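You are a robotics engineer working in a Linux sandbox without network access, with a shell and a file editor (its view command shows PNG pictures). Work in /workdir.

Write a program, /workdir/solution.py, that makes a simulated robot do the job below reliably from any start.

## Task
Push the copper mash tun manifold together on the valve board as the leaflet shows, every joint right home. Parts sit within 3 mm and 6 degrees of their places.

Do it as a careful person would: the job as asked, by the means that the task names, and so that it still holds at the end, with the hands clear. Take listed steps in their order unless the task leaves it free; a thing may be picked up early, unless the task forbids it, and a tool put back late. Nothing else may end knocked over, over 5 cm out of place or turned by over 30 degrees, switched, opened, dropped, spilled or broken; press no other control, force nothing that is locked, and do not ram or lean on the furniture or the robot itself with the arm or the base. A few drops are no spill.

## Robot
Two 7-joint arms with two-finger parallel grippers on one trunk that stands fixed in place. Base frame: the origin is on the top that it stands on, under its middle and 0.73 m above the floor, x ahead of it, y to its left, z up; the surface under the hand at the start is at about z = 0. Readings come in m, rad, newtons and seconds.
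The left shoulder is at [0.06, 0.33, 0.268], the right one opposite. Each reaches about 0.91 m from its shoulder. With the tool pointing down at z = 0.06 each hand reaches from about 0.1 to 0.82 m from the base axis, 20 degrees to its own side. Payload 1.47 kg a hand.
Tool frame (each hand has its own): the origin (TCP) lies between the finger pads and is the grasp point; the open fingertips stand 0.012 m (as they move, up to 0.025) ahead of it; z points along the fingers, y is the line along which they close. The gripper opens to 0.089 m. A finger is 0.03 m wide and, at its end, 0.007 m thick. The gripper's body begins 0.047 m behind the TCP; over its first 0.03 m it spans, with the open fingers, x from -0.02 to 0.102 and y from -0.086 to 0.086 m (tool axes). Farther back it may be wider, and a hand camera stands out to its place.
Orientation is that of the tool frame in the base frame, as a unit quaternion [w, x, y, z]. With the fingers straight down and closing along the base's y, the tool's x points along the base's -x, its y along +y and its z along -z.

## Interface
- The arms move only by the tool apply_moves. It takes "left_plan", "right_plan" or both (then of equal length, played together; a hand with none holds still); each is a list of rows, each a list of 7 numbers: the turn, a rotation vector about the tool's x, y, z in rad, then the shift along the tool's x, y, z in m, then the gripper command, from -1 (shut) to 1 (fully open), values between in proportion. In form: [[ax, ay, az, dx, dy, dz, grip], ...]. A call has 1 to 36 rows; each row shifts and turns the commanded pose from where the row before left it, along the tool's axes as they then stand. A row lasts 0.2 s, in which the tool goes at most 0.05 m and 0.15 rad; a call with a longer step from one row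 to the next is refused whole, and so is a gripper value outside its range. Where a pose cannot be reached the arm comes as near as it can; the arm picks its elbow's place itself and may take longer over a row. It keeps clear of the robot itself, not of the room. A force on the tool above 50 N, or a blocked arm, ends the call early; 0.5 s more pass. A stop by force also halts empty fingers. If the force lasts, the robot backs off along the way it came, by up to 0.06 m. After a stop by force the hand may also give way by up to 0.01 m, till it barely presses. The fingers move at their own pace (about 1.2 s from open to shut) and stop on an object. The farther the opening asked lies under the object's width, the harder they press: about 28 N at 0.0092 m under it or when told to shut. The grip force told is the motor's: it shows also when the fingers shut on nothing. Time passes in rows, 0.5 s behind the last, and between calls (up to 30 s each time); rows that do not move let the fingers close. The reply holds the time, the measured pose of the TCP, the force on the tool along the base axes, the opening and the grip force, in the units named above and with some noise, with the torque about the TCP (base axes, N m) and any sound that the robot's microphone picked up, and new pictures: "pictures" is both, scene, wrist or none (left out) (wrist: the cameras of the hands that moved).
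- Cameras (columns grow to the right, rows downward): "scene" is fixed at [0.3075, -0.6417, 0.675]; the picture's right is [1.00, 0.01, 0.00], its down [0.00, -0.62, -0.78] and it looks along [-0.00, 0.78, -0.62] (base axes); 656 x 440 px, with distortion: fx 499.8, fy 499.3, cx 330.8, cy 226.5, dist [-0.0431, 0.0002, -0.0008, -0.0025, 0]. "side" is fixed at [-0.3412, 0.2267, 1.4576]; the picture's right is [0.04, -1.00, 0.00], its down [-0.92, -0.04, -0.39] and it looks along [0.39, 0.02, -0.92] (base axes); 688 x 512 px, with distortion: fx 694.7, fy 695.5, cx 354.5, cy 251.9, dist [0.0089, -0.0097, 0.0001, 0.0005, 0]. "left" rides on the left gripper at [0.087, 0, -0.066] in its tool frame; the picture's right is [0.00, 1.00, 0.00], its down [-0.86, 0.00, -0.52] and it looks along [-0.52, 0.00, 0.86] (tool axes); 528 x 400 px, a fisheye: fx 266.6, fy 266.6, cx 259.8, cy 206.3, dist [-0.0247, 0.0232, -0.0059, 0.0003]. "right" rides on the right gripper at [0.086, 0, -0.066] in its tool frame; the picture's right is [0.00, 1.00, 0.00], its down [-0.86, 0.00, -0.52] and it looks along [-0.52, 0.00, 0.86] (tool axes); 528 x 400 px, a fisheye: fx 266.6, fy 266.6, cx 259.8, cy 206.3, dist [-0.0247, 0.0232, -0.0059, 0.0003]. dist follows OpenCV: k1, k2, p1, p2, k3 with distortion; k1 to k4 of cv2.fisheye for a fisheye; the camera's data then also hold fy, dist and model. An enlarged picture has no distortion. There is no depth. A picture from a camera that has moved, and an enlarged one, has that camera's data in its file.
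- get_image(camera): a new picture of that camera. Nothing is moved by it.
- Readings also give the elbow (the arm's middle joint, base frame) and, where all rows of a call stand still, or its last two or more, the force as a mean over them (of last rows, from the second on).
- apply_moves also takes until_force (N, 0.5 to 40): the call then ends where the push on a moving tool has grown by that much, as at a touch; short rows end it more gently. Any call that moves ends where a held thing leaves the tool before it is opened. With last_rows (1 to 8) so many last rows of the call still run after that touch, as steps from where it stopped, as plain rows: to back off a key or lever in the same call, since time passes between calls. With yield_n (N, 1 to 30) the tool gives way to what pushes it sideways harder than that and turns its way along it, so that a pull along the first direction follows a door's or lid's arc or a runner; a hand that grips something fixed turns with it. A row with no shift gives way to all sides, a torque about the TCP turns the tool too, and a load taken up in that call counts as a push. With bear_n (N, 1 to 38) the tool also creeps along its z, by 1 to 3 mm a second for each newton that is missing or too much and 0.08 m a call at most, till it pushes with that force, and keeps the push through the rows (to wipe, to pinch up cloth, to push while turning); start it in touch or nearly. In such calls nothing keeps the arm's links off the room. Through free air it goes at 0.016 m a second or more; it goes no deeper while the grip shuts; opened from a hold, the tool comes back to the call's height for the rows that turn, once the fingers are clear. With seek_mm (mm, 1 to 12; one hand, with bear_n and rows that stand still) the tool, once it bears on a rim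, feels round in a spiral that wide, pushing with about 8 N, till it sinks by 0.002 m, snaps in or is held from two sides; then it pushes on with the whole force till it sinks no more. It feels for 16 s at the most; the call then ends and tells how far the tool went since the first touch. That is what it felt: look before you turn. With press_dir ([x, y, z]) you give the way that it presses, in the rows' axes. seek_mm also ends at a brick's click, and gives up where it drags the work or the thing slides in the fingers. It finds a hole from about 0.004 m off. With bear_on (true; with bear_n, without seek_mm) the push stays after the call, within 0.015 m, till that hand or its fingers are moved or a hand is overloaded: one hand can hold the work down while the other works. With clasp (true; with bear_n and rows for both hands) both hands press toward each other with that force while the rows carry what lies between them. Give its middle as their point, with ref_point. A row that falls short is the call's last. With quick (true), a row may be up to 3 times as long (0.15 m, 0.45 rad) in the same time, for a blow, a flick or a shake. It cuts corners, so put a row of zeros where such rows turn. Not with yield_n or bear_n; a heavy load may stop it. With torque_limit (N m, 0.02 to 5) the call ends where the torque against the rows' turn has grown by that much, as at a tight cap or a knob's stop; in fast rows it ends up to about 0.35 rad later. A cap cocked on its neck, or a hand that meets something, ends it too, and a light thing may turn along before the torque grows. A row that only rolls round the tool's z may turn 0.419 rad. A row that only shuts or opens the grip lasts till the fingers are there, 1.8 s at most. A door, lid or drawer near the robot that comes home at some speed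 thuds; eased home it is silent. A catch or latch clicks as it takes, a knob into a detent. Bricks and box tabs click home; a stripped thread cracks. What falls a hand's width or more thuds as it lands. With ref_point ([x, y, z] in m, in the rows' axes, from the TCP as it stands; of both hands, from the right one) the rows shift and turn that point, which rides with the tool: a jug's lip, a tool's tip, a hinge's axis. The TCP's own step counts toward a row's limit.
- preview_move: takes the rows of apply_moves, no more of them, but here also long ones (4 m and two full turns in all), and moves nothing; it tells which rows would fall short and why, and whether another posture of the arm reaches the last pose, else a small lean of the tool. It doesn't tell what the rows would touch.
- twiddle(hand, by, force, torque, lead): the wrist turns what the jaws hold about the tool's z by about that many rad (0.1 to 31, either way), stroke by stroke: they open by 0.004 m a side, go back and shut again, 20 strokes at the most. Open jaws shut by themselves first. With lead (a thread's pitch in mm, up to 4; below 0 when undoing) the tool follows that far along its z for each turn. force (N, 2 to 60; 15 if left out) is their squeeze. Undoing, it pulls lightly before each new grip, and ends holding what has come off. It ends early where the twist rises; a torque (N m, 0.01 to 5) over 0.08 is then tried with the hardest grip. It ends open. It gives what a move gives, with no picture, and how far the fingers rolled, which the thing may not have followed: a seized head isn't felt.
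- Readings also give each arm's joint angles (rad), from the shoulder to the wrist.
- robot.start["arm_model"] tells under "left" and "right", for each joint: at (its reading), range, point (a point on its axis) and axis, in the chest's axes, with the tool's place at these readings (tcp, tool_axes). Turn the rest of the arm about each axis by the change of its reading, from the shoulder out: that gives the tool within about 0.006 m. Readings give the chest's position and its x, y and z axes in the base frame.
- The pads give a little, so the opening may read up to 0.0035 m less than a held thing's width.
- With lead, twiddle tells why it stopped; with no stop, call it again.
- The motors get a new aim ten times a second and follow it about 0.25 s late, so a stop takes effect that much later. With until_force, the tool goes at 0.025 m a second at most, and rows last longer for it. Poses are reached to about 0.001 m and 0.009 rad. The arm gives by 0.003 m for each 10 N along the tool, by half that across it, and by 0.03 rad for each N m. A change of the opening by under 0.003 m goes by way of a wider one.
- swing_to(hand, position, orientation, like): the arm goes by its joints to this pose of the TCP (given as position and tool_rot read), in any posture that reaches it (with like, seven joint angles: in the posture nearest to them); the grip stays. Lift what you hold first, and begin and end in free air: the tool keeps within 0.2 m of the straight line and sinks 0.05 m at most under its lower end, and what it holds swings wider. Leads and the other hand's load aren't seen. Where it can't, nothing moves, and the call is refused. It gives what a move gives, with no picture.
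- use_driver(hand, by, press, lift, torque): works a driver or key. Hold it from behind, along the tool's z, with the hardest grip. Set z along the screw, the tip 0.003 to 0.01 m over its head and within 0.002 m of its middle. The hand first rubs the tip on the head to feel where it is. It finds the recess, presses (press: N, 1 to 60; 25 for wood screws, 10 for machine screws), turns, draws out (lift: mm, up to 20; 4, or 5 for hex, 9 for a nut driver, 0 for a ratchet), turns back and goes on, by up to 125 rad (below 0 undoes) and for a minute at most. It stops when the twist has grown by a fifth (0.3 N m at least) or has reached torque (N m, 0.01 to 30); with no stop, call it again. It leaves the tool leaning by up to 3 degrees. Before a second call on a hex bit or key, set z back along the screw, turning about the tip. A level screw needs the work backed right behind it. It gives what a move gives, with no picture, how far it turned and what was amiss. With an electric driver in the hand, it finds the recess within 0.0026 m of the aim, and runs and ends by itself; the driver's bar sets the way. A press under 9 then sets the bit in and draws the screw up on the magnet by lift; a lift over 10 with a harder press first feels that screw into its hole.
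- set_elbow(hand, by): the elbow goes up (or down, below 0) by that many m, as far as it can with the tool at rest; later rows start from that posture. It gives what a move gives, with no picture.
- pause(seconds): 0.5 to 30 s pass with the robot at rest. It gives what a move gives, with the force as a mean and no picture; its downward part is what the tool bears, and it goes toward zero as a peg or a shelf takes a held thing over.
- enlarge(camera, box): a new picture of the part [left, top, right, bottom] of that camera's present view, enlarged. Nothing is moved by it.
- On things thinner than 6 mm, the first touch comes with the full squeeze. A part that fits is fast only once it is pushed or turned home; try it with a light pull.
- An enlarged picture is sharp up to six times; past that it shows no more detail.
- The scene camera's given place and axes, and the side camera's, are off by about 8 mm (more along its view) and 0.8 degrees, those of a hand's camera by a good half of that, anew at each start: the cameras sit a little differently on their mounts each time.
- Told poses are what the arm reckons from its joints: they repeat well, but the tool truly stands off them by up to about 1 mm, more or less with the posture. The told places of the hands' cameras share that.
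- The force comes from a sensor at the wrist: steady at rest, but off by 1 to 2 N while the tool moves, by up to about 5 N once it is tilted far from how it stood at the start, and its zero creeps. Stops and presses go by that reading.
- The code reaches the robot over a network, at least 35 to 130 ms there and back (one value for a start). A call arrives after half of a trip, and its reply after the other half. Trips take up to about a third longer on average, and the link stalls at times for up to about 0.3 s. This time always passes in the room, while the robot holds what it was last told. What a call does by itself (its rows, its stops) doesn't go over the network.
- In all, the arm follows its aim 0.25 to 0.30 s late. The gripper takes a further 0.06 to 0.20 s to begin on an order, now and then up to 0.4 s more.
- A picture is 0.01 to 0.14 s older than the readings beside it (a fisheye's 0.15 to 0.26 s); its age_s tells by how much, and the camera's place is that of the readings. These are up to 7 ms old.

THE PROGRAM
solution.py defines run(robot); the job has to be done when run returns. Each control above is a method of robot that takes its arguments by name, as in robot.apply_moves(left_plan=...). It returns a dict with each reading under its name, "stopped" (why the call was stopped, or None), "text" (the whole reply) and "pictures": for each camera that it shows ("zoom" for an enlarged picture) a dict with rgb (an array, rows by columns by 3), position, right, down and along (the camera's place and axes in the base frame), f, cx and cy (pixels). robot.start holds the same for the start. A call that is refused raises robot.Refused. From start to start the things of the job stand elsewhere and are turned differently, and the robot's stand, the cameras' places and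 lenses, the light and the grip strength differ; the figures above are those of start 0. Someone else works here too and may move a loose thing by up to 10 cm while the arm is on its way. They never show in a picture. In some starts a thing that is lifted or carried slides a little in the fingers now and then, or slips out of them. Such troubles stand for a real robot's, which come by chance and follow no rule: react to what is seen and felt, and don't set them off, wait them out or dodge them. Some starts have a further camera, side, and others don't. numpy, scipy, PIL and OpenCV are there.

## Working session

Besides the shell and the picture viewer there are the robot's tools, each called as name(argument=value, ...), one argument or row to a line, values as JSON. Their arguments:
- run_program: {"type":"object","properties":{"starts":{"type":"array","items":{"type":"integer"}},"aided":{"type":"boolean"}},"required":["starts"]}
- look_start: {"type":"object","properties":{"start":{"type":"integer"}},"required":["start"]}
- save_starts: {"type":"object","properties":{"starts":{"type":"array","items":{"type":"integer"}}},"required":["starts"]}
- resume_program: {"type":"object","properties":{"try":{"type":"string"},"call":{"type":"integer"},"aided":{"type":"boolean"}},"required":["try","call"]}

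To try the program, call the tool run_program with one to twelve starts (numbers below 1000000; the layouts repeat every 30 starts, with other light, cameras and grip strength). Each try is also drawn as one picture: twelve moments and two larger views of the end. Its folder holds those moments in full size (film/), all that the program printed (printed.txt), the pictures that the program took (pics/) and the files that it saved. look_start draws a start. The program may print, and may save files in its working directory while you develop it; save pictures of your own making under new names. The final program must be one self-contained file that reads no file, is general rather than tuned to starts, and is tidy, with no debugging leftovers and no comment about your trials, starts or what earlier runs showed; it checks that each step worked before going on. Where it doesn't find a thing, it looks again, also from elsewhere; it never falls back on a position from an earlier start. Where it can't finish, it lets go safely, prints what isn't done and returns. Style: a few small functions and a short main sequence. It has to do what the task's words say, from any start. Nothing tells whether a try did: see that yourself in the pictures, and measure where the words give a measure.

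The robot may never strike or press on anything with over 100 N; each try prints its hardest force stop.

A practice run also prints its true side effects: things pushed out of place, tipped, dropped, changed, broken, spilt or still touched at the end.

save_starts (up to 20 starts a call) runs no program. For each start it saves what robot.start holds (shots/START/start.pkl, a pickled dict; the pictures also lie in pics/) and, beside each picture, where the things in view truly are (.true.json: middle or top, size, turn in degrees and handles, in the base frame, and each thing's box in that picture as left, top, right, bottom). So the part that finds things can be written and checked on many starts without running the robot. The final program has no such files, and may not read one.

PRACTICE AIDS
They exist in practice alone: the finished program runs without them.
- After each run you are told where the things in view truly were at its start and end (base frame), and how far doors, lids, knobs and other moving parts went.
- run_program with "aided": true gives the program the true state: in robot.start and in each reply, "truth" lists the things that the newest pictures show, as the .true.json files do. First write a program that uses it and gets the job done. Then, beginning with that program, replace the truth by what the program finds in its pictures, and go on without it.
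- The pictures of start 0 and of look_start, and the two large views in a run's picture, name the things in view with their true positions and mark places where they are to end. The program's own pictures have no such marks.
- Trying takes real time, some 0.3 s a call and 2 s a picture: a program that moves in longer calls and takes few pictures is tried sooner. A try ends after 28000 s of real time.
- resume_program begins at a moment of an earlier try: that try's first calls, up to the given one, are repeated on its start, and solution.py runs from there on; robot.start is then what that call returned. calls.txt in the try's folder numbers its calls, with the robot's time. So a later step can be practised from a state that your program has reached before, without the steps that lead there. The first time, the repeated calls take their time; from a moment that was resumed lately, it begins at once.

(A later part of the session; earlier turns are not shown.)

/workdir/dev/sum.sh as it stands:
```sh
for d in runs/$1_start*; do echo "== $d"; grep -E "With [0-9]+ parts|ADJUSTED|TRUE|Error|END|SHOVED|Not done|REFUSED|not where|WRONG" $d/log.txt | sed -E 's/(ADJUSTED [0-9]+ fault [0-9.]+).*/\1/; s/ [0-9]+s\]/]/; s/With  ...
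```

run_program(
  starts=[60,61,62,63,64,65,66,67,68,69,70,76],
  aided=true,
)

```text
start 60: the program ran to its end; ended at 1818 s after 1361 calls; force stops 0; side effects: none; picture: runs/036_start60/film.png
truly, at the start (base frame, m): valve board middle [0.346, 0.245, 0.028], turned -90.0 degrees; drilled pipe middle [0.402, 0.748, 0.011], turned 76.0 degrees; stop end middle [0.515, 0.548, 0.014], turned -62.0 degrees; drilled pipe middle [0.388, 0.605, 0.02], turned -90.0 degrees; stop end middle [0.133, 0.502, 0.014], turned -32.0 degrees; drilled pipe middle [0.388, 0.553, 0.02], turned -90.0 degrees; stop end middle [0.25, 0.733, 0.014], turned 50.0 degrees; drilled pipe middle [0.173, 0.55, 0.011], turned 167.0 degrees; stop end middle [0.204, 0.661, 0.014], turned 33.0 degrees; copper tee middle [0.347, 0.012, 0.023], turned -173.0 degrees; short pipe middle [0.374, -0.128, 0.02], turned 80.0 degrees; copper tee middle [0.144, -0.183, 0.014], turned 18.0 degrees; short pipe middle [0.124, 0.176, 0.011], turned 151.0 degrees; copper tee middle [0.143, 0.03, 0.014], turned -76.0 degrees; short pipe middle [0.51, -0.086, 0.011], turned -7.0 degrees; copper elbow middle [0.346, -0.208, 0.017], turned -125.0 degrees
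truly, at the end (base frame, m): valve board middle [0.346, 0.245, 0.028], turned -90.0 degrees; drilled pipe middle [0.337, 0.075, 0.03], turned 90.0 degrees; stop end middle [0.267, 0.3, 0.031], turned -90.0 degrees; drilled pipe middle [0.336, 0.15, 0.03], turned 90.0 degrees; stop end middle [0.267, 0.075, 0.031], turned -90.0 degrees; drilled pipe middle [0.337, 0.299, 0.03], turned -90.0 degrees; stop end middle [0.268, 0.15, 0.031], turned -91.0 degrees; drilled pipe middle [0.336, 0.225, 0.03], turned 90.0 degrees; stop end middle [0.267, 0.225, 0.031], turned -90.0 degrees; copper tee middle [0.417, 0.299, 0.031], turned -90.0 degrees; short pipe middle [0.426, 0.112, 0.03], turned -91.0 degrees; copper tee middle [0.417, 0.15, 0.031], turned -90.0 degrees; short pipe middle [0.426, 0.262, 0.03], turned 90.0 degrees; copper tee middle [0.417, 0.225, 0.031], turned -90.0 degrees; short pipe middle [0.426, 0.188, 0.03], turned -90.0 degrees; copper elbow middle [0.417, 0.084, 0.031], turned 0.0 degrees

start 61: the program ran to its end; ended at 1775 s after 1233 calls; force stops 0; side effects: none; picture: runs/036_start61/film.png
truly, at the start (base frame, m): valve board middle [0.346, 0.345, 0.028], turned -90.0 degrees; drilled pipe middle [0.402, 0.747, 0.02], turned -86.0 degrees; stop end middle [0.477, 0.703, 0.023], turned 172.0 degrees; drilled pipe middle [0.061, 0.673, 0.011], turned 17.0 degrees; stop end middle [0.549, 0.722, 0.014], turned -126.0 degrees; drilled pipe middle [0.242, 0.875, 0.011], turned -50.0 degrees; stop end middle [0.18, 0.463, 0.014], turned 123.0 degrees; drilled pipe middle [0.412, 0.591, 0.02], turned -86.0 degrees; stop end middle [0.461, 0.853, 0.014], turned -158.0 degrees; copper tee middle [0.357, 0.063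, 0.023], turned -90.0 degrees; short pipe middle [0.504, 0.09, 0.011], turned 50.0 degrees; copper tee middle [0.142, 0.251, 0.014], turned -31.0 degrees; short pipe middle [0.512, -0.078, 0.011], turned -171.0 degrees; copper tee middle [0.109, 0.139, 0.014], turned -125.0 degrees; short pipe middle [0.173, -0.111, 0.011], turned 28.0 degrees; copper elbow middle [0.34, -0.07, 0.023], turned 66.0 degrees
truly, at the end (base frame, m): valve board middle [0.346, 0.345, 0.028], turned -90.0 degrees; drilled pipe middle [0.337, 0.326, 0.03], turned -90.0 degrees; stop end middle [0.267, 0.326, 0.031], turned -90.0 degrees; drilled pipe middle [0.336, 0.25, 0.03], turned -90.0 degrees; stop end middle [0.266, 0.25, 0.031], turned -90.0 degrees; drilled pipe middle [0.336, 0.175, 0.03], turned -89.0 degrees; stop end middle [0.267, 0.4, 0.031], turned -90.0 degrees; drilled pipe middle [0.336, 0.4, 0.03], turned -90.0 degrees; stop end middle [0.267, 0.174, 0.031], turned -90.0 degrees; copper tee middle [0.418, 0.325, 0.031], turned -90.0 degrees; short pipe middle [0.426, 0.363, 0.03], turned -89.0 degrees; copper tee middle [0.417, 0.4, 0.031], turned -90.0 degrees; short pipe middle [0.427, 0.288, 0.03], turned 90.0 degrees; copper tee middle [0.418, 0.25, 0.031], turned -90.0 degrees; short pipe middle [0.426, 0.213, 0.03], turned -91.0 degrees; copper elbow middle [0.417, 0.185, 0.031], turned -90.0 degrees

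start 62: the program ran to its end; ended at 2091 s after 1579 calls; force stops 0; side effects: none; picture: runs/036_start62/film.png
truly, at the start (base frame, m): valve board middle [0.35, 0.346, 0.028], turned -90.0 degrees; drilled pipe middle [0.499, 0.811, 0.011], turned 2.0 degrees; stop end middle [0.198, 0.612, 0.014], turned -93.0 degrees; drilled pipe middle [0.111, 0.8, 0.011], turned -143.0 degrees; stop end middle [0.312, 0.718, 0.023], turned -60.0 degrees; drilled pipe middle [0.382, 0.762, 0.02], turned 159.0 degrees; stop end middle [0.178, 0.345, 0.014], turned 149.0 degrees; drilled pipe middle [0.388, 0.601, 0.02], turned -90.0 degrees; stop end middle [0.163, 0.583, 0.014], turned 32.0 degrees; copper tee middle [0.149, -0.028, 0.014], turned 155.0 degrees; short pipe middle [0.196, 0.181, 0.011], turned 58.0 degrees; copper tee middle [0.092, 0.121, 0.014], turned -167.0 degrees; short pipe middle [0.435, 0.083, 0.02], turned 43.0 degrees; copper tee middle [0.522, -0.055, 0.014], turned 65.0 degrees; short pipe middle [0.152, -0.101, 0.011], turned -11.0 degrees; copper elbow middle [0.352, -0.01, 0.023], turned 78.0 degrees
truly, at the end (base frame, m): valve board middle [0.349, 0.346, 0.028], turned -89.0 degrees; drilled pipe middle [0.34, 0.25, 0.03], turned 91.0 degrees; stop end middle [0.27, 0.249, 0.031], turned 1.0 degrees; drilled pipe middle [0.34, 0.175, 0.03], turned 91.0 degrees; stop end middle [0.272, 0.175, 0.031], turned -89.0 degrees; drilled pipe middle [0.339, 0.326, 0.03], turned 90.0 degrees; stop end middle [0.27, 0.401, 0.031], turned -89.0 degrees; drilled pipe middle [0.339, 0.401, 0.03], turned -90.0 degrees; stop end middle [0.271, 0.325, 0.031], turned -89.0 degrees; copper tee middle [0.421, 0.252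, 0.031], turned -90.0 degrees; short pipe middle [0.429, 0.289, 0.03], turned -90.0 degrees; copper tee middle [0.42, 0.401, 0.031], turned -90.0 degrees; short pipe middle [0.429, 0.364, 0.03], turned 90.0 degrees; copper tee middle [0.42, 0.326, 0.031], turned -89.0 degrees; short pipe middle [0.43, 0.214, 0.03], turned 90.0 degrees; copper elbow middle [0.421, 0.185, 0.031], turned -90.0 degrees

start 63: the program ran to its end; ended at 1827 s after 1284 calls; force stops 0; side effects: none; picture: runs/036_start63/film.png
truly, at the start (base frame, m): valve board middle [0.345, 0.052, 0.028], turned -89.0 degrees; drilled pipe middle [0.503, 0.561, 0.011], turned -132.0 degrees; stop end middle [0.19, 0.219, 0.014], turned 41.0 degrees; drilled pipe middle [0.23, 0.531, 0.011], turned -88.0 degrees; stop end middle [0.152, 0.05, 0.014], turned 174.0 degrees; drilled pipe middle [0.421, 0.352, 0.02], turned -90.0 degrees; stop end middle [0.336, 0.442, 0.023], turned 33.0 degrees; drilled pipe middle [0.461, 0.302, 0.02], turned 85.0 degrees; stop end middle [0.339, 0.296, 0.023], turned 75.0 degrees; copper tee middle [0.441, -0.384, 0.023], turned 53.0 degrees; short pipe middle [0.118, -0.206, 0.011], turned -33.0 degrees; copper tee middle [0.38, -0.234, 0.023], turned 179.0 degrees; short pipe middle [0.307, -0.26, 0.02], turned 166.0 degrees; copper tee middle [0.604, -0.232, 0.014], turned 22.0 degrees; short pipe middle [0.285, -0.156, 0.011], turned 0.0 degrees; copper elbow middle [0.207, -0.199, 0.019], turned -81.0 degrees
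truly, at the end (base frame, m): valve board middle [0.345, 0.052, 0.028], turned -89.0 degrees; drilled pipe middle [0.336, -0.119, 0.03], turned 91.0 degrees; stop end middle [0.266, 0.03, 0.031], turned -89.0 degrees; drilled pipe middle [0.336, -0.044, 0.03], turned -89.0 degrees; stop end middle [0.265, 0.105, 0.031], turned -89.0 degrees; drilled pipe middle [0.334, 0.031, 0.03], turned -89.0 degrees; stop end middle [0.268, -0.12, 0.031], turned -90.0 degrees; drilled pipe middle [0.334, 0.106, 0.03], turned -89.0 degrees; stop end middle [0.268, -0.045, 0.031], turned -90.0 degrees; copper tee middle [0.416, -0.042, 0.031], turned -89.0 degrees; short pipe middle [0.426, -0.08, 0.03], turned -90.0 degrees; copper tee middle [0.415, 0.108, 0.031], turned -90.0 degrees; short pipe middle [0.423, 0.07, 0.03], turned -91.0 degrees; copper tee middle [0.414, 0.033, 0.031], turned -89.0 degrees; short pipe middle [0.424, -0.005, 0.03], turned -88.0 degrees; copper elbow middle [0.417, -0.109, 0.031], turned -90.0 degrees

start 64: the program ran to its end; ended at 2118 s after 1543 calls; force stops 0; side effects: none; picture: runs/036_start64/film.png
truly, at the start (base frame, m): valve board middle [0.346, 0.045, 0.028], turned -90.0 degrees; drilled pipe middle [0.348, 0.58, 0.011], turned 147.0 degrees; stop end middle [0.194, 0.299, 0.014], turned 34.0 degrees; drilled pipe middle [0.388, 0.405, 0.02], turned -90.0 degrees; stop end middle [0.459, 0.565, 0.014], turned -43.0 degrees; drilled pipe middle [0.388, 0.353, 0.02], turned -90.0 degrees; stop end middle [0.281, 0.279, 0.023], turned -178.0 degrees; drilled pipe middle [0.198, 0.438, 0.011], turned -5.0 degrees; stop end middle [0.265, 0.562, 0.014], turned 140.0 degrees; copper tee middle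 [0.117, -0.158, 0.014], turned -171.0 degrees; short pipe middle [0.19, -0.136, 0.011], turned -128.0 degrees; copper tee middle [0.435, -0.363, 0.023], turned -41.0 degrees; short pipe middle [0.469, -0.188, 0.02], turned -8.0 degrees; copper tee middle [0.52, -0.256, 0.014], turned 59.0 degrees; short pipe middle [0.294, -0.403, 0.016], turned -75.0 degrees; copper elbow middle [0.23, -0.416, 0.014], turned 41.0 degrees
truly, at the end (base frame, m): valve board middle [0.346, 0.045, 0.028], turned -90.0 degrees; drilled pipe middle [0.336, -0.05, 0.03], turned -90.0 degrees; stop end middle [0.267, 0.025, 0.031], turned -90.0 degrees; drilled pipe middle [0.336, 0.025, 0.03], turned 90.0 degrees; stop end middle [0.267, -0.125, 0.031], turned -90.0 degrees; drilled pipe middle [0.337, 0.1, 0.03], turned 90.0 degrees; stop end middle [0.268, 0.1, 0.031], turned -90.0 degrees; drilled pipe middle [0.337, -0.125, 0.03], turned -90.0 degrees; stop end middle [0.267, -0.05, 0.031], turned -90.0 degrees; copper tee middle [0.417, 0.025, 0.031], turned -90.0 degrees; short pipe middle [0.425, -0.013, 0.03], turned -90.0 degrees; copper tee middle [0.417, -0.05, 0.031], turned -90.0 degrees; short pipe middle [0.425, 0.062, 0.03], turned -90.0 degrees; copper tee middle [0.417, 0.099, 0.031], turned -90.0 degrees; short pipe middle [0.426, -0.088, 0.03], turned -88.0 degrees; copper elbow middle [0.417, -0.116, 0.031], turned -90.0 degrees

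start 65: the program ran to its end; ended at 4154 s after 2500 calls; force stops 0; side effects: none; picture: runs/036_start65/film.png
truly, at the start (base frame, m): valve board middle [0.332, 0.254, 0.028], turned -90.0 degrees; drilled pipe middle [0.232, 0.673, 0.02], turned -47.0 degrees; stop end middle [0.354, 0.597, 0.023], turned -62.0 degrees; drilled pipe middle [0.14, 0.501, 0.011], turned -141.0 degrees; stop end middle [0.562, 0.669, 0.014], turned 165.0 degrees; drilled pipe middle [0.388, 0.553, 0.02], turned -90.0 degrees; stop end middle [0.274, 0.778, 0.014], turned -54.0 degrees; drilled pipe middle [0.388, 0.501, 0.02], turned -90.0 degrees; stop end middle [0.517, 0.502, 0.014], turned -68.0 degrees; copper tee middle [0.345, -0.01, 0.023], turned -25.0 degrees; short pipe middle [0.098, -0.07, 0.011], turned -180.0 degrees; copper tee middle [0.14, -0.172, 0.014], turned -123.0 degrees; short pipe middle [0.165, -0.048, 0.011], turned -45.0 degrees; copper tee middle [0.544, -0.131, 0.014], turned 63.0 degrees; short pipe middle [0.131, 0.154, 0.011], turned 102.0 degrees; copper elbow middle [0.444, -0.168, 0.023], turned 141.0 degrees
truly, at the end (base frame, m): valve board middle [0.332, 0.254, 0.028], turned -90.0 degrees; drilled pipe middle [0.323, 0.16, 0.03], turned 90.0 degrees; stop end middle [0.354, 0.597, 0.023], turned -62.0 degrees; drilled pipe middle [0.323, 0.234, 0.03], turned 90.0 degrees; stop end middle [0.562, 0.669, 0.014], turned 165.0 degrees; drilled pipe middle [0.323, 0.309, 0.03], turned -90.0 degrees; stop end middle [0.274, 0.778, 0.014], turned -54.0 degrees; drilled pipe middle [0.349, 0.423, 0.039], turned 88.0 degrees; stop end middle [0.517, 0.502, 0.014], turned -68.0 degrees; copper tee middle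 [0.404, 0.309, 0.031], turned -90.0 degrees; short pipe middle [0.411, 0.121, 0.03], turned -92.0 degrees; copper tee middle [0.403, 0.159, 0.031], turned -91.0 degrees; short pipe middle [0.413, 0.196, 0.03], turned -91.0 degrees; copper tee middle [0.404, 0.234, 0.031], turned -90.0 degrees; short pipe middle [0.413, 0.271, 0.03], turned 89.0 degrees; copper elbow middle [0.402, 0.092, 0.031], turned -92.0 degrees

start 66: the program ran to its end; ended at 1715 s after 1263 calls; force stops 0; side effects: none; picture: runs/036_start66/film.png
truly, at the start (base frame, m): valve board middle [0.328, -0.263, 0.028], turned -93.0 degrees; drilled pipe middle [0.319, 0.259, 0.011], turned -123.0 degrees; stop end middle [0.102, 0.123, 0.014], turned 133.0 degrees; drilled pipe middle [0.397, 0.091, 0.02], turned -88.0 degrees; stop end middle [0.171, -0.18, 0.014], turned -31.0 degrees; drilled pipe middle [0.399, 0.039, 0.02], turned -88.0 degrees; stop end middle [0.118, -0.03, 0.014], turned 98.0 degrees; drilled pipe middle [0.444, -0.01, 0.02], turned 93.0 degrees; stop end middle [0.185, 0.013, 0.014], turned -118.0 degrees; copper tee middle [0.327, -0.574, 0.023], turned -163.0 degrees; short pipe middle [0.1, -0.44, 0.011], turned 163.0 degrees; copper tee middle [0.155, -0.711, 0.014], turned -31.0 degrees; short pipe middle [0.094, -0.589, 0.011], turned 87.0 degrees; copper tee middle [0.518, -0.589, 0.014], turned 23.0 degrees; short pipe middle [0.449, -0.518, 0.02], turned 25.0 degrees; copper elbow middle [0.516, -0.694, 0.014], turned 78.0 degrees
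truly, at the end (base frame, m): valve board middle [0.328, -0.263, 0.028], turned -93.0 degrees; drilled pipe middle [0.309, -0.432, 0.03], turned 87.0 degrees; stop end middle [0.241, -0.429, 0.031], turned -93.0 degrees; drilled pipe middle [0.314, -0.358, 0.03], turned -93.0 degrees; stop end middle [0.253, -0.204, 0.031], turned -93.0 degrees; drilled pipe middle [0.317, -0.282, 0.03], turned 87.0 degrees; stop end middle [0.249, -0.279, 0.031], turned -93.0 degrees; drilled pipe middle [0.322, -0.208, 0.03], turned 87.0 degrees; stop end middle [0.245, -0.354, 0.031], turned -93.0 degrees; copper tee middle [0.398, -0.286, 0.031], turned -93.0 degrees; short pipe middle [0.405, -0.325, 0.03], turned -91.0 degrees; copper tee middle [0.395, -0.362, 0.031], turned -93.0 degrees; short pipe middle [0.402, -0.4, 0.03], turned -94.0 degrees; copper tee middle [0.402, -0.212, 0.031], turned -93.0 degrees; short pipe middle [0.409, -0.249, 0.03], turned 87.0 degrees; copper elbow middle [0.391, -0.428, 0.031], turned -93.0 degrees

start 67: the program ran to its end; ended at 1883 s after 1386 calls; force stops 0; side effects: none; picture: runs/036_start67/film.png
truly, at the start (base frame, m): valve board middle [0.341, 0.051, 0.028], turned -91.0 degrees; drilled pipe middle [0.279, 0.539, 0.011], turned -102.0 degrees; stop end middle [0.47, 0.464, 0.023], turned 12.0 degrees; drilled pipe middle [0.388, 0.405, 0.02], turned -90.0 degrees; stop end middle [0.422, 0.53, 0.014], turned -153.0 degrees; drilled pipe middle [0.388, 0.353, 0.02], turned -90.0 degrees; stop end middle [0.193, 0.401, 0.014], turned -79.0 degrees; drilled pipe middle [0.388, 0.301, 0.02], turned -90.0 degrees; stop end middle [0.516, 0.287, 0.014], turned -72.0 degrees; copper tee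 middle [0.517, -0.363, 0.014], turned 151.0 degrees; short pipe middle [0.12, -0.002, 0.011], turned -92.0 degrees; copper tee middle [0.297, -0.257, 0.023], turned -102.0 degrees; short pipe middle [0.267, -0.446, 0.011], turned -142.0 degrees; copper tee middle [0.491, -0.255, 0.019], turned 9.0 degrees; short pipe middle [0.18, -0.268, 0.011], turned -60.0 degrees; copper elbow middle [0.436, -0.352, 0.023], turned 162.0 degrees
truly, at the end (base frame, m): valve board middle [0.341, 0.051, 0.028], turned -91.0 degrees; drilled pipe middle [0.328, -0.12, 0.03], turned 90.0 degrees; stop end middle [0.259, -0.043, 0.031], turned -91.0 degrees; drilled pipe middle [0.33, -0.044, 0.03], turned 89.0 degrees; stop end middle [0.26, -0.12, 0.031], turned -90.0 degrees; drilled pipe middle [0.33, 0.031, 0.03], turned -90.0 degrees; stop end middle [0.262, 0.106, 0.031], turned -180.0 degrees; drilled pipe middle [0.332, 0.106, 0.03], turned 89.0 degrees; stop end middle [0.262, 0.031, 0.031], turned -90.0 degrees; copper tee middle [0.41, -0.045, 0.031], turned -91.0 degrees; short pipe middle [0.42, 0.067, 0.03], turned 90.0 degrees; copper tee middle [0.411, 0.03, 0.031], turned -91.0 degrees; short pipe middle [0.419, -0.007, 0.03], turned -92.0 degrees; copper tee middle [0.412, 0.105, 0.031], turned -91.0 degrees; short pipe middle [0.418, -0.083, 0.03], turned 89.0 degrees; copper elbow middle [0.409, -0.112, 0.031], turned -90.0 degrees

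start 68: the program ran to its end; ended at 2305 s after 1600 calls; force stops 0; side effects: none; picture: runs/036_start68/film.png
truly, at the start (base frame, m): valve board middle [0.355, -0.27, 0.028], turned 89.0 degrees; drilled pipe middle [0.408, 0.219, 0.017], turned 0.0 degrees; stop end middle [0.499, 0.142, 0.014], turned 33.0 degrees; drilled pipe middle [0.388, 0.105, 0.02], turned -90.0 degrees; stop end middle [0.173, 0.231, 0.014], turned -9.0 degrees; drilled pipe middle [0.14, -0.014, 0.011], turned 139.0 degrees; stop end middle [0.304, 0.065, 0.023], turned -113.0 degrees; drilled pipe middle [0.368, -0.062, 0.011], turned -91.0 degrees; stop end middle [0.521, -0.008, 0.014], turned -87.0 degrees; copper tee middle [0.137, -0.237, 0.014], turned -128.0 degrees; short pipe middle [0.391, -0.555, 0.02], turned 161.0 degrees; copper tee middle [0.515, -0.674, 0.014], turned 92.0 degrees; short pipe middle [0.518, -0.549, 0.011], turned -163.0 degrees; copper tee middle [0.063, -0.436, 0.014], turned 21.0 degrees; short pipe middle [0.349, -0.643, 0.02], turned 73.0 degrees; copper elbow middle [0.117, -0.601, 0.014], turned 50.0 degrees
truly, at the end (base frame, m): valve board middle [0.355, -0.27, 0.028], turned 89.0 degrees; drilled pipe middle [0.368, -0.1, 0.03], turned 89.0 degrees; stop end middle [0.436, -0.102, 0.031], turned 89.0 degrees; drilled pipe middle [0.367, -0.175, 0.03], turned 89.0 degrees; stop end middle [0.436, -0.177, 0.031], turned 89.0 degrees; drilled pipe middle [0.366, -0.251, 0.03], turned -91.0 degrees; stop end middle [0.434, -0.251, 0.031], turned 89.0 degrees; drilled pipe middle [0.363, -0.325, 0.03], turned 90.0 degrees; stop end middle [0.432, -0.325, 0.031], turned 89.0 degrees; copper tee middle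 [0.283, -0.324, 0.031], turned 88.0 degrees; short pipe middle [0.275, -0.287, 0.03], turned 88.0 degrees; copper tee middle [0.285, -0.174, 0.031], turned 89.0 degrees; short pipe middle [0.277, -0.212, 0.03], turned 92.0 degrees; copper tee middle [0.285, -0.25, 0.031], turned 88.0 degrees; short pipe middle [0.278, -0.136, 0.03], turned 88.0 degrees; copper elbow middle [0.287, -0.108, 0.031], turned 89.0 degrees

start 69: the program ran to its end; ended at 1816 s after 1348 calls; force stops 0; side effects: none; picture: runs/036_start69/film.png
truly, at the start (base frame, m): valve board middle [0.337, 0.054, 0.028], turned -90.0 degrees; drilled pipe middle [0.425, 0.552, 0.011], turned 63.0 degrees; stop end middle [0.308, 0.337, 0.023], turned -94.0 degrees; drilled pipe middle [0.388, 0.405, 0.02], turned -90.0 degrees; stop end middle [0.059, 0.254, 0.014], turned 166.0 degrees; drilled pipe middle [0.114, 0.514, 0.011], turned 26.0 degrees; stop end middle [0.357, 0.461, 0.023], turned 70.0 degrees; drilled pipe middle [0.457, 0.355, 0.02], turned 97.0 degrees; stop end middle [0.067, 0.086, 0.014], turned -46.0 degrees; copper tee middle [0.351, -0.367, 0.023], turned -142.0 degrees; short pipe middle [0.129, 0.017, 0.011], turned 64.0 degrees; copper tee middle [0.241, -0.397, 0.014], turned 0.0 degrees; short pipe middle [0.453, -0.182, 0.02], turned 90.0 degrees; copper tee middle [0.514, -0.277, 0.014], turned 76.0 degrees; short pipe middle [0.079, -0.121, 0.011], turned 27.0 degrees; copper elbow middle [0.316, -0.193, 0.023], turned -41.0 degrees
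truly, at the end (base frame, m): valve board middle [0.337, 0.054, 0.028], turned -90.0 degrees; drilled pipe middle [0.328, -0.116, 0.03], turned -90.0 degrees; stop end middle [0.259, -0.042, 0.031], turned -90.0 degrees; drilled pipe middle [0.326, 0.034, 0.03], turned -89.0 degrees; stop end middle [0.258, 0.033, 0.031], turned -89.0 degrees; drilled pipe middle [0.327, -0.042, 0.03], turned -90.0 degrees; stop end middle [0.258, -0.116, 0.031], turned -90.0 degrees; drilled pipe middle [0.327, 0.109, 0.03], turned 91.0 degrees; stop end middle [0.259, 0.108, 0.031], turned -90.0 degrees; copper tee middle [0.406, 0.035, 0.031], turned -90.0 degrees; short pipe middle [0.416, -0.003, 0.03], turned -87.0 degrees; copper tee middle [0.409, -0.041, 0.031], turned -89.0 degrees; short pipe middle [0.415, 0.072, 0.03], turned -91.0 degrees; copper tee middle [0.408, 0.109, 0.031], turned -91.0 degrees; short pipe middle [0.417, -0.079, 0.03], turned 88.0 degrees; copper elbow middle [0.408, -0.108, 0.031], turned -90.0 degrees

start 70: the program ran to its end; ended at 1599 s after 1211 calls; force stops 0; side effects: none; picture: runs/036_start70/film.png
truly, at the start (base frame, m): valve board middle [0.296, 0.045, 0.028], turned -90.0 degrees; drilled pipe middle [0.284, 0.574, 0.011], turned 74.0 degrees; stop end middle [0.143, 0.504, 0.014], turned 46.0 degrees; drilled pipe middle [0.335, 0.39, 0.02], turned -89.0 degrees; stop end middle [0.268, 0.497, 0.014], turned 30.0 degrees; drilled pipe middle [0.459, 0.375, 0.011], turned 178.0 degrees; stop end middle [0.131, 0.223, 0.014], turned -180.0 degrees; drilled pipe middle [0.337, 0.286, 0.02], turned -89.0 degrees; stop end middle [0.384, 0.493, 0.014], turned -129.0 degrees; copper tee middle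 [0.079, -0.166, 0.014], turned 158.0 degrees; short pipe middle [0.14, 0.079, 0.011], turned -79.0 degrees; copper tee middle [0.2, -0.282, 0.023], turned -171.0 degrees; short pipe middle [0.071, -0.081, 0.011], turned 125.0 degrees; copper tee middle [0.421, -0.275, 0.02], turned -3.0 degrees; short pipe middle [0.319, -0.37, 0.02], turned -21.0 degrees; copper elbow middle [0.404, -0.347, 0.023], turned 67.0 degrees
truly, at the end (base frame, m): valve board middle [0.295, 0.045, 0.028], turned -90.0 degrees; drilled pipe middle [0.287, -0.125, 0.03], turned -90.0 degrees; stop end middle [0.217, -0.05, 0.031], turned -90.0 degrees; drilled pipe middle [0.285, 0.026, 0.03], turned -89.0 degrees; stop end middle [0.217, 0.025, 0.031], turned -89.0 degrees; drilled pipe middle [0.285, -0.049, 0.03], turned 90.0 degrees; stop end middle [0.217, 0.099, 0.031], turned -90.0 degrees; drilled pipe middle [0.286, 0.1, 0.03], turned -89.0 degrees; stop end middle [0.216, -0.125, 0.031], turned -89.0 degrees; copper tee middle [0.365, 0.026, 0.031], turned -90.0 degrees; short pipe middle [0.375, 0.064, 0.03], turned -91.0 degrees; copper tee middle [0.365, -0.049, 0.031], turned -90.0 degrees; short pipe middle [0.374, -0.011, 0.03], turned -90.0 degrees; copper tee middle [0.366, 0.101, 0.031], turned -90.0 degrees; short pipe middle [0.375, -0.087, 0.03], turned -86.0 degrees; copper elbow middle [0.367, -0.116, 0.031], turned -90.0 degrees

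start 76: the program ran to its end; ended at 2296 s after 1564 calls; force stops 0; side effects: none; picture: runs/036_start76/film.png
truly, at the start (base frame, m): valve board middle [0.346, 0.156, 0.028], turned -94.0 degrees; drilled pipe middle [0.397, 0.659, 0.011], turned -86.0 degrees; stop end middle [0.223, 0.62, 0.011], turned -167.0 degrees; drilled pipe middle [0.388, 0.505, 0.02], turned -90.0 degrees; stop end middle [0.194, 0.432, 0.014], turned 127.0 degrees; drilled pipe middle [0.388, 0.453, 0.02], turned -90.0 degrees; stop end middle [0.518, 0.586, 0.014], turned -104.0 degrees; drilled pipe middle [0.388, 0.401, 0.02], turned -90.0 degrees; stop end middle [0.112, 0.532, 0.014], turned 86.0 degrees; copper tee middle [0.11, -0.222, 0.014], turned 130.0 degrees; short pipe middle [0.158, 0.141, 0.011], turned 77.0 degrees; copper tee middle [0.514, -0.094, 0.014], turned 19.0 degrees; short pipe middle [0.342, -0.216, 0.02], turned 22.0 degrees; copper tee middle [0.133, -0.104, 0.014], turned 147.0 degrees; short pipe middle [0.523, -0.31, 0.011], turned -124.0 degrees; copper elbow middle [0.492, -0.254, 0.018], turned 174.0 degrees
truly, at the end (base frame, m): valve board middle [0.346, 0.156, 0.028], turned -94.0 degrees; drilled pipe middle [0.325, -0.013, 0.03], turned 86.0 degrees; stop end middle [0.257, -0.008, 0.031], turned 86.0 degrees; drilled pipe middle [0.33, 0.062, 0.03], turned -94.0 degrees; stop end middle [0.271, 0.216, 0.031], turned -93.0 degrees; drilled pipe middle [0.336, 0.137, 0.03], turned -94.0 degrees; stop end middle [0.262, 0.067, 0.031], turned -94.0 degrees; drilled pipe middle [0.34, 0.212, 0.03], turned -93.0 degrees; stop end middle [0.266, 0.142, 0.031], turned -94.0 degrees; copper tee middle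 [0.41, 0.057, 0.031], turned -94.0 degrees; short pipe middle [0.428, 0.169, 0.03], turned -93.0 degrees; copper tee middle [0.421, 0.207, 0.031], turned -93.0 degrees; short pipe middle [0.417, 0.019, 0.03], turned -94.0 degrees; copper tee middle [0.417, 0.132, 0.031], turned -94.0 degrees; short pipe middle [0.422, 0.094, 0.03], turned -96.0 degrees; copper elbow middle [0.406, -0.009, 0.031], turned -93.0 degrees
```

```bash
cd /workdir && sh dev/sum.sh 036 | cut -c1-1800; for s in 62 67; do grep "confirmed.*stop end" runs/036_start$s/log.txt | tail -4; done
```

```text
== runs/036_start60
[746] ADJUSTED 8 fault 1.1 [841] ADJUSTED 4 fault 0.7 [935] ADJUSTED 6 fault 1.1 [1243] ADJUSTED 0 fault 0.6 [1315] ADJUSTED 11 fault 0.5 [1360] TRUE errors [0.6 0.7 0.8 1.4 0.8 1.  1.1 1.4 1.1 1.1 1.7 0.3 0.5 1.7 0.9] worst 1.7 [1361] END real 2230 cpu 186;
== runs/036_start61
[1106] ADJUSTED 0 fault 1.4 [1144] ADJUSTED 11 fault 1.0 [1167] ADJUSTED 12 fault 1.5 [1199] ADJUSTED 14 fault 1.3 [1232] TRUE errors [0.6 1.1 1.3 1.8 1.3 1.1 1.7 1.1 1.9 1.1 1.1 0.6 1.5 0.7 0.7] worst 1.9 [1233] END real 2175 cpu 188;
== runs/036_start62
[152] #0 the tee catches on the rim. [232] #1 the short pipe has slipped. [445] #4 the part does not come up with the hand. [537] #5 the short pipe has slipped. [1123] #13 the stop end has slid in the fingers. [1196] #13 the stop end has slipped. [1402] ADJUSTED 0 fault 1.4 [1426] ADJUSTED 2 fault 2.1 [1453] ADJUSTED 4 fault 0.5 [1481] ADJUSTED 6 fault 1.0 [1513] ADJUSTED 12 fault 2.4 [1541] ADJUSTED 13 fault 0.6 [1578] TRUE errors [0.8 0.8 0.4 0.6 0.8 0.7 0.6 1.2 1.1 1.1 1.3 1.4 1.2 1.  0.9] worst 1.4 [1579] END real 2581 cpu 228;
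== runs/036_start63
[171] #1 no grip on the short pipe is free. [341] SHOVED left short pipe [ 0.3735 -0.1742  0.0104] [ 0.0943 -0.0182  0.    ] [-0.099  -0.5132 -0.8525] [1154] ADJUSTED 0 fault 0.6 [1182] ADJUSTED 2 fault 1.7 [1208] ADJUSTED 4 fault 0.3 [1234] ADJUSTED 6 fault 0.8 [1283] TRUE errors [0.7 1.5 2.2 1.4 1.2 0.6 0.9 1.2 1.7 1.1 1.5 0.7 0.7 1.5 0.8] worst 2.2 [1284] END real 2304 cpu 257;
== runs/036_start64
[249] #2 the tee has slipped. [756] #9 a finger landed on something. [781] #9 the drilled pipe has slipped. [870] #10 a finger landed on something. [969] ADJUSTED 6 fault 0.4 [1153] #13 the stop end has slid in the fingers. [1340] ADJUSTED 2 fault 1.8 [1368] ADJUSTED 4 fault 0.3 [1403] ADJUSTED 12 fault 2.0 [1429] ADJUSTED 13 fault 0.2 [1457] ADJUSTED 0 fault 0.7 [1501] ADJUSTED 12 fault 1.4 [1542] TRUE errors [0.7 0.9 0.6 0.8 0.6 0.7 0.8 1.4 1.1 1.1 1.4 1.4 0.6 0.6 0.6] worst 1.4 [1543] END real 2506 cpu 239;
== runs/036_start65
[586] The drilled pipe is not where it was seen. [654] #8 the board is no longer where it was. [889] #10 no loose drilled pipe is in sight. [964] #10 no loose drilled pipe is in sight. [1039] #10 no loose drilled pipe is in sight. [1114] #10 no loose drilled pipe is in sight. [1189] #10 no loose drilled pipe is in sight. [1264] #10 no loose drilled pipe is in sight. [1339] #10 no loose drilled pipe is in sight. [1414] #10 no loose drilled pipe is in sight. [1489] #10 no loose drilled pipe is in sight. [1564] #10 no loose drilled pipe is in sight. [1639] #10 no loose drilled pipe is in sight. [1714] #10 no loose drilled pipe is in sight. [1789] #10 no loose drilled pipe is in sight. [1864] #10 no loose drilled pipe is in sight. [1939] #10 no loose drilled pipe is in sight. [2014] #10 no loose drilled pipe is in sight. [2089] #10 no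 loose drilled pipe is in sight. [2164] #10 no loose drilled pipe is in sight. [2239] #10 no loose drilled pipe is in sight. [2314] #10 no loose drilled pipe is in sight. [2389] #10 no loose drilled pipe is in sight. [2464] #10 no loose drilled pipe is in sight.;    if D['calls']>globals().get('MAXCALLS',2500): raise RuntimeError('too many calls');RuntimeError: too many calls [2501] END real 4776 cpu 1226;
== runs/036_start66
[115] #0 the tee has slipped. [509] #5 the short pipe catches on the rim. [1109]   REF [1111]   REF [1205] ADJUSTED 2 fault 0.4 [1262] TRUE errors [0.6 1.3 1.  0.7 1.1 1.4 0.5 1.5 1.3 1.2 1.3 1.6 1.4 1.1 0.9] worst 1.6 [1263] END real 2136 cpu 197;
== runs/036_start67
[280] #2 the tee catches on the rim. [358] #3 the left arm would meet the robot itself. [513] #5 a finger landed on something. [814] ADJUSTED 2 fault 0.6 [1232] ADJUSTED 0 fault 0.5 [1264] ADJUSTED 4 fault 0.2 [1292] ADJUSTED 6 fault 0.9 [1318] ADJUSTED 11 fault 0.4 [1348] ADJUSTED 13 fault 1.2 [1385] TRUE errors [0.6 1.  0.8 1.4 1.  1.4 1.3 1.1 1.4 1.1 1.8 0.4 0.7 1.7 1.4] worst 1.8 [1386] END real 2374 cpu 210;
== runs/036_start68
[444] SHOVED right drilled pipe [ 0.4582 -0.0631  0.0114] [ 0.096  -0.0013  0.    ] [-0.2873 -0.0693 -0.9553] [703] #8 the drilled pipe has slid in the fingers. [898] #10 the drilled pipe has slipped. [983] #10 the drilled pipe is not in its joint. [1026] #10 the board is no longer where it was. [1093] ADJUSTED 4 fault 0.6 [1121] ADJUSTED 6 fault 1.5 [1158] ADJUSTED 10 fault 1.8 [1315] #13 the stop end has slipped. [1418] ADJUSTED 4 fault 0.8 [1518] ADJUSTED 2 fault 0.6 [1550] ADJUSTED 6 fault 0.0 [1599] TRUE errors [0.7 1.4 1.6 1.5 1.1 0.7 0.9 1.4 1.8 1.1 1.  1.7 0.7 1.  1.7] worst 1.8 [1600] END real 2884 cpu 341;
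== runs/036_start69
[305] #2 the hand met something on its way down. [963]   REF [965]   REF [1123] ADJUSTED 13 fault 3.4 [1217] ADJUSTED 0 fault 0.8 [1244] ADJUSTED 2 fault 1.2 [1274] ADJUSTED 6 fault 0.8 [1314] ADJUSTED 14 fault 1.0 [1347] TRUE errors [0.5 1.9 2.4 1.2 1.3 0.7 0.6 1.1 1.5 1.2 1.4 1.5 0.7 1.5 0.6] worst 2.4 [1348] END real 2283 cpu 183;
== runs/036_start70
[229]   REF [231]   REF [232]   REF [234]   REF [986] ADJUSTED 12 fault 3.0 [1157] ADJUSTED 4 fault 0.9 [1210] TRUE errors [1.1 1.7 1.4 1.8 1.7 0.8 0.5 1.6 1.8 1.9 1.5 1.7 1.5 1.2 1. ] worst 1.9 [1211] END real 1997 cpu 157;
== runs/036_start76
[312] #3 the short pipe has slipped. [616] #6 the elbow does not lie as it seemed to. [671] ADJUSTED 5 fault 1.0 [1229] ADJUSTED 13 fault 3.1 [1274] #14 the stop end has slipped. [1335] #14 the stop end catches on the rim. [1464] ADJUSTED 4 fault 0.3 [1491] ADJUSTED 6 fault 0.6 [1522] ADJUSTED 12 fault 1.2 [1563] TRUE errors [1.7 2.1 2.1 1.4 1.1 1.4 1.4 1.3 1.8 1.2 1.2 0.5 1.1 1.9 1.9] worst 2.1 [1564] END real 2791 cpu 339;
[1565 2079s]   confirmed True stop end 86/96 0.3s | stop end err [ 0.5  0.  -0. ] dyaw -0.3 ttilt 0
[1569 2082s]   confirmed True stop end 92/97 0.3s | stop end err [ 1.1  0.5 -0. ] dyaw -0.3 ttilt 0
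[1573 2084s]   confirmed True stop end 90/97 0.3s | stop end err [ 1.2  0.  -0. ] dyaw -90.6 ttilt 90
[1577 2087s]   confirmed True stop end 86/96 0.3s | stop end err [ 0.4 -0.6 -0. ] dyaw -0.0 ttilt 0
[1372 1870s]   confirmed True stop end 89/96 0.3s | stop end err [0.5 0.1 0. ] dyaw 89.2 ttilt 90
[1376 1873s]   confirmed True stop end 92/97 0.3s | stop end err [ 0.5 -0.3  0. ] dyaw -0.5 ttilt 0
[1380 1876s]   confirmed True stop end 90/96 0.3s | stop end err [1.1 0.2 0. ] dyaw -0.2 ttilt 0
[1384 1878s]   confirmed True stop end 90/97 0.3s | stop end err [ 1.3 -0.1  0. ] dyaw -0.3 ttilt 0
```

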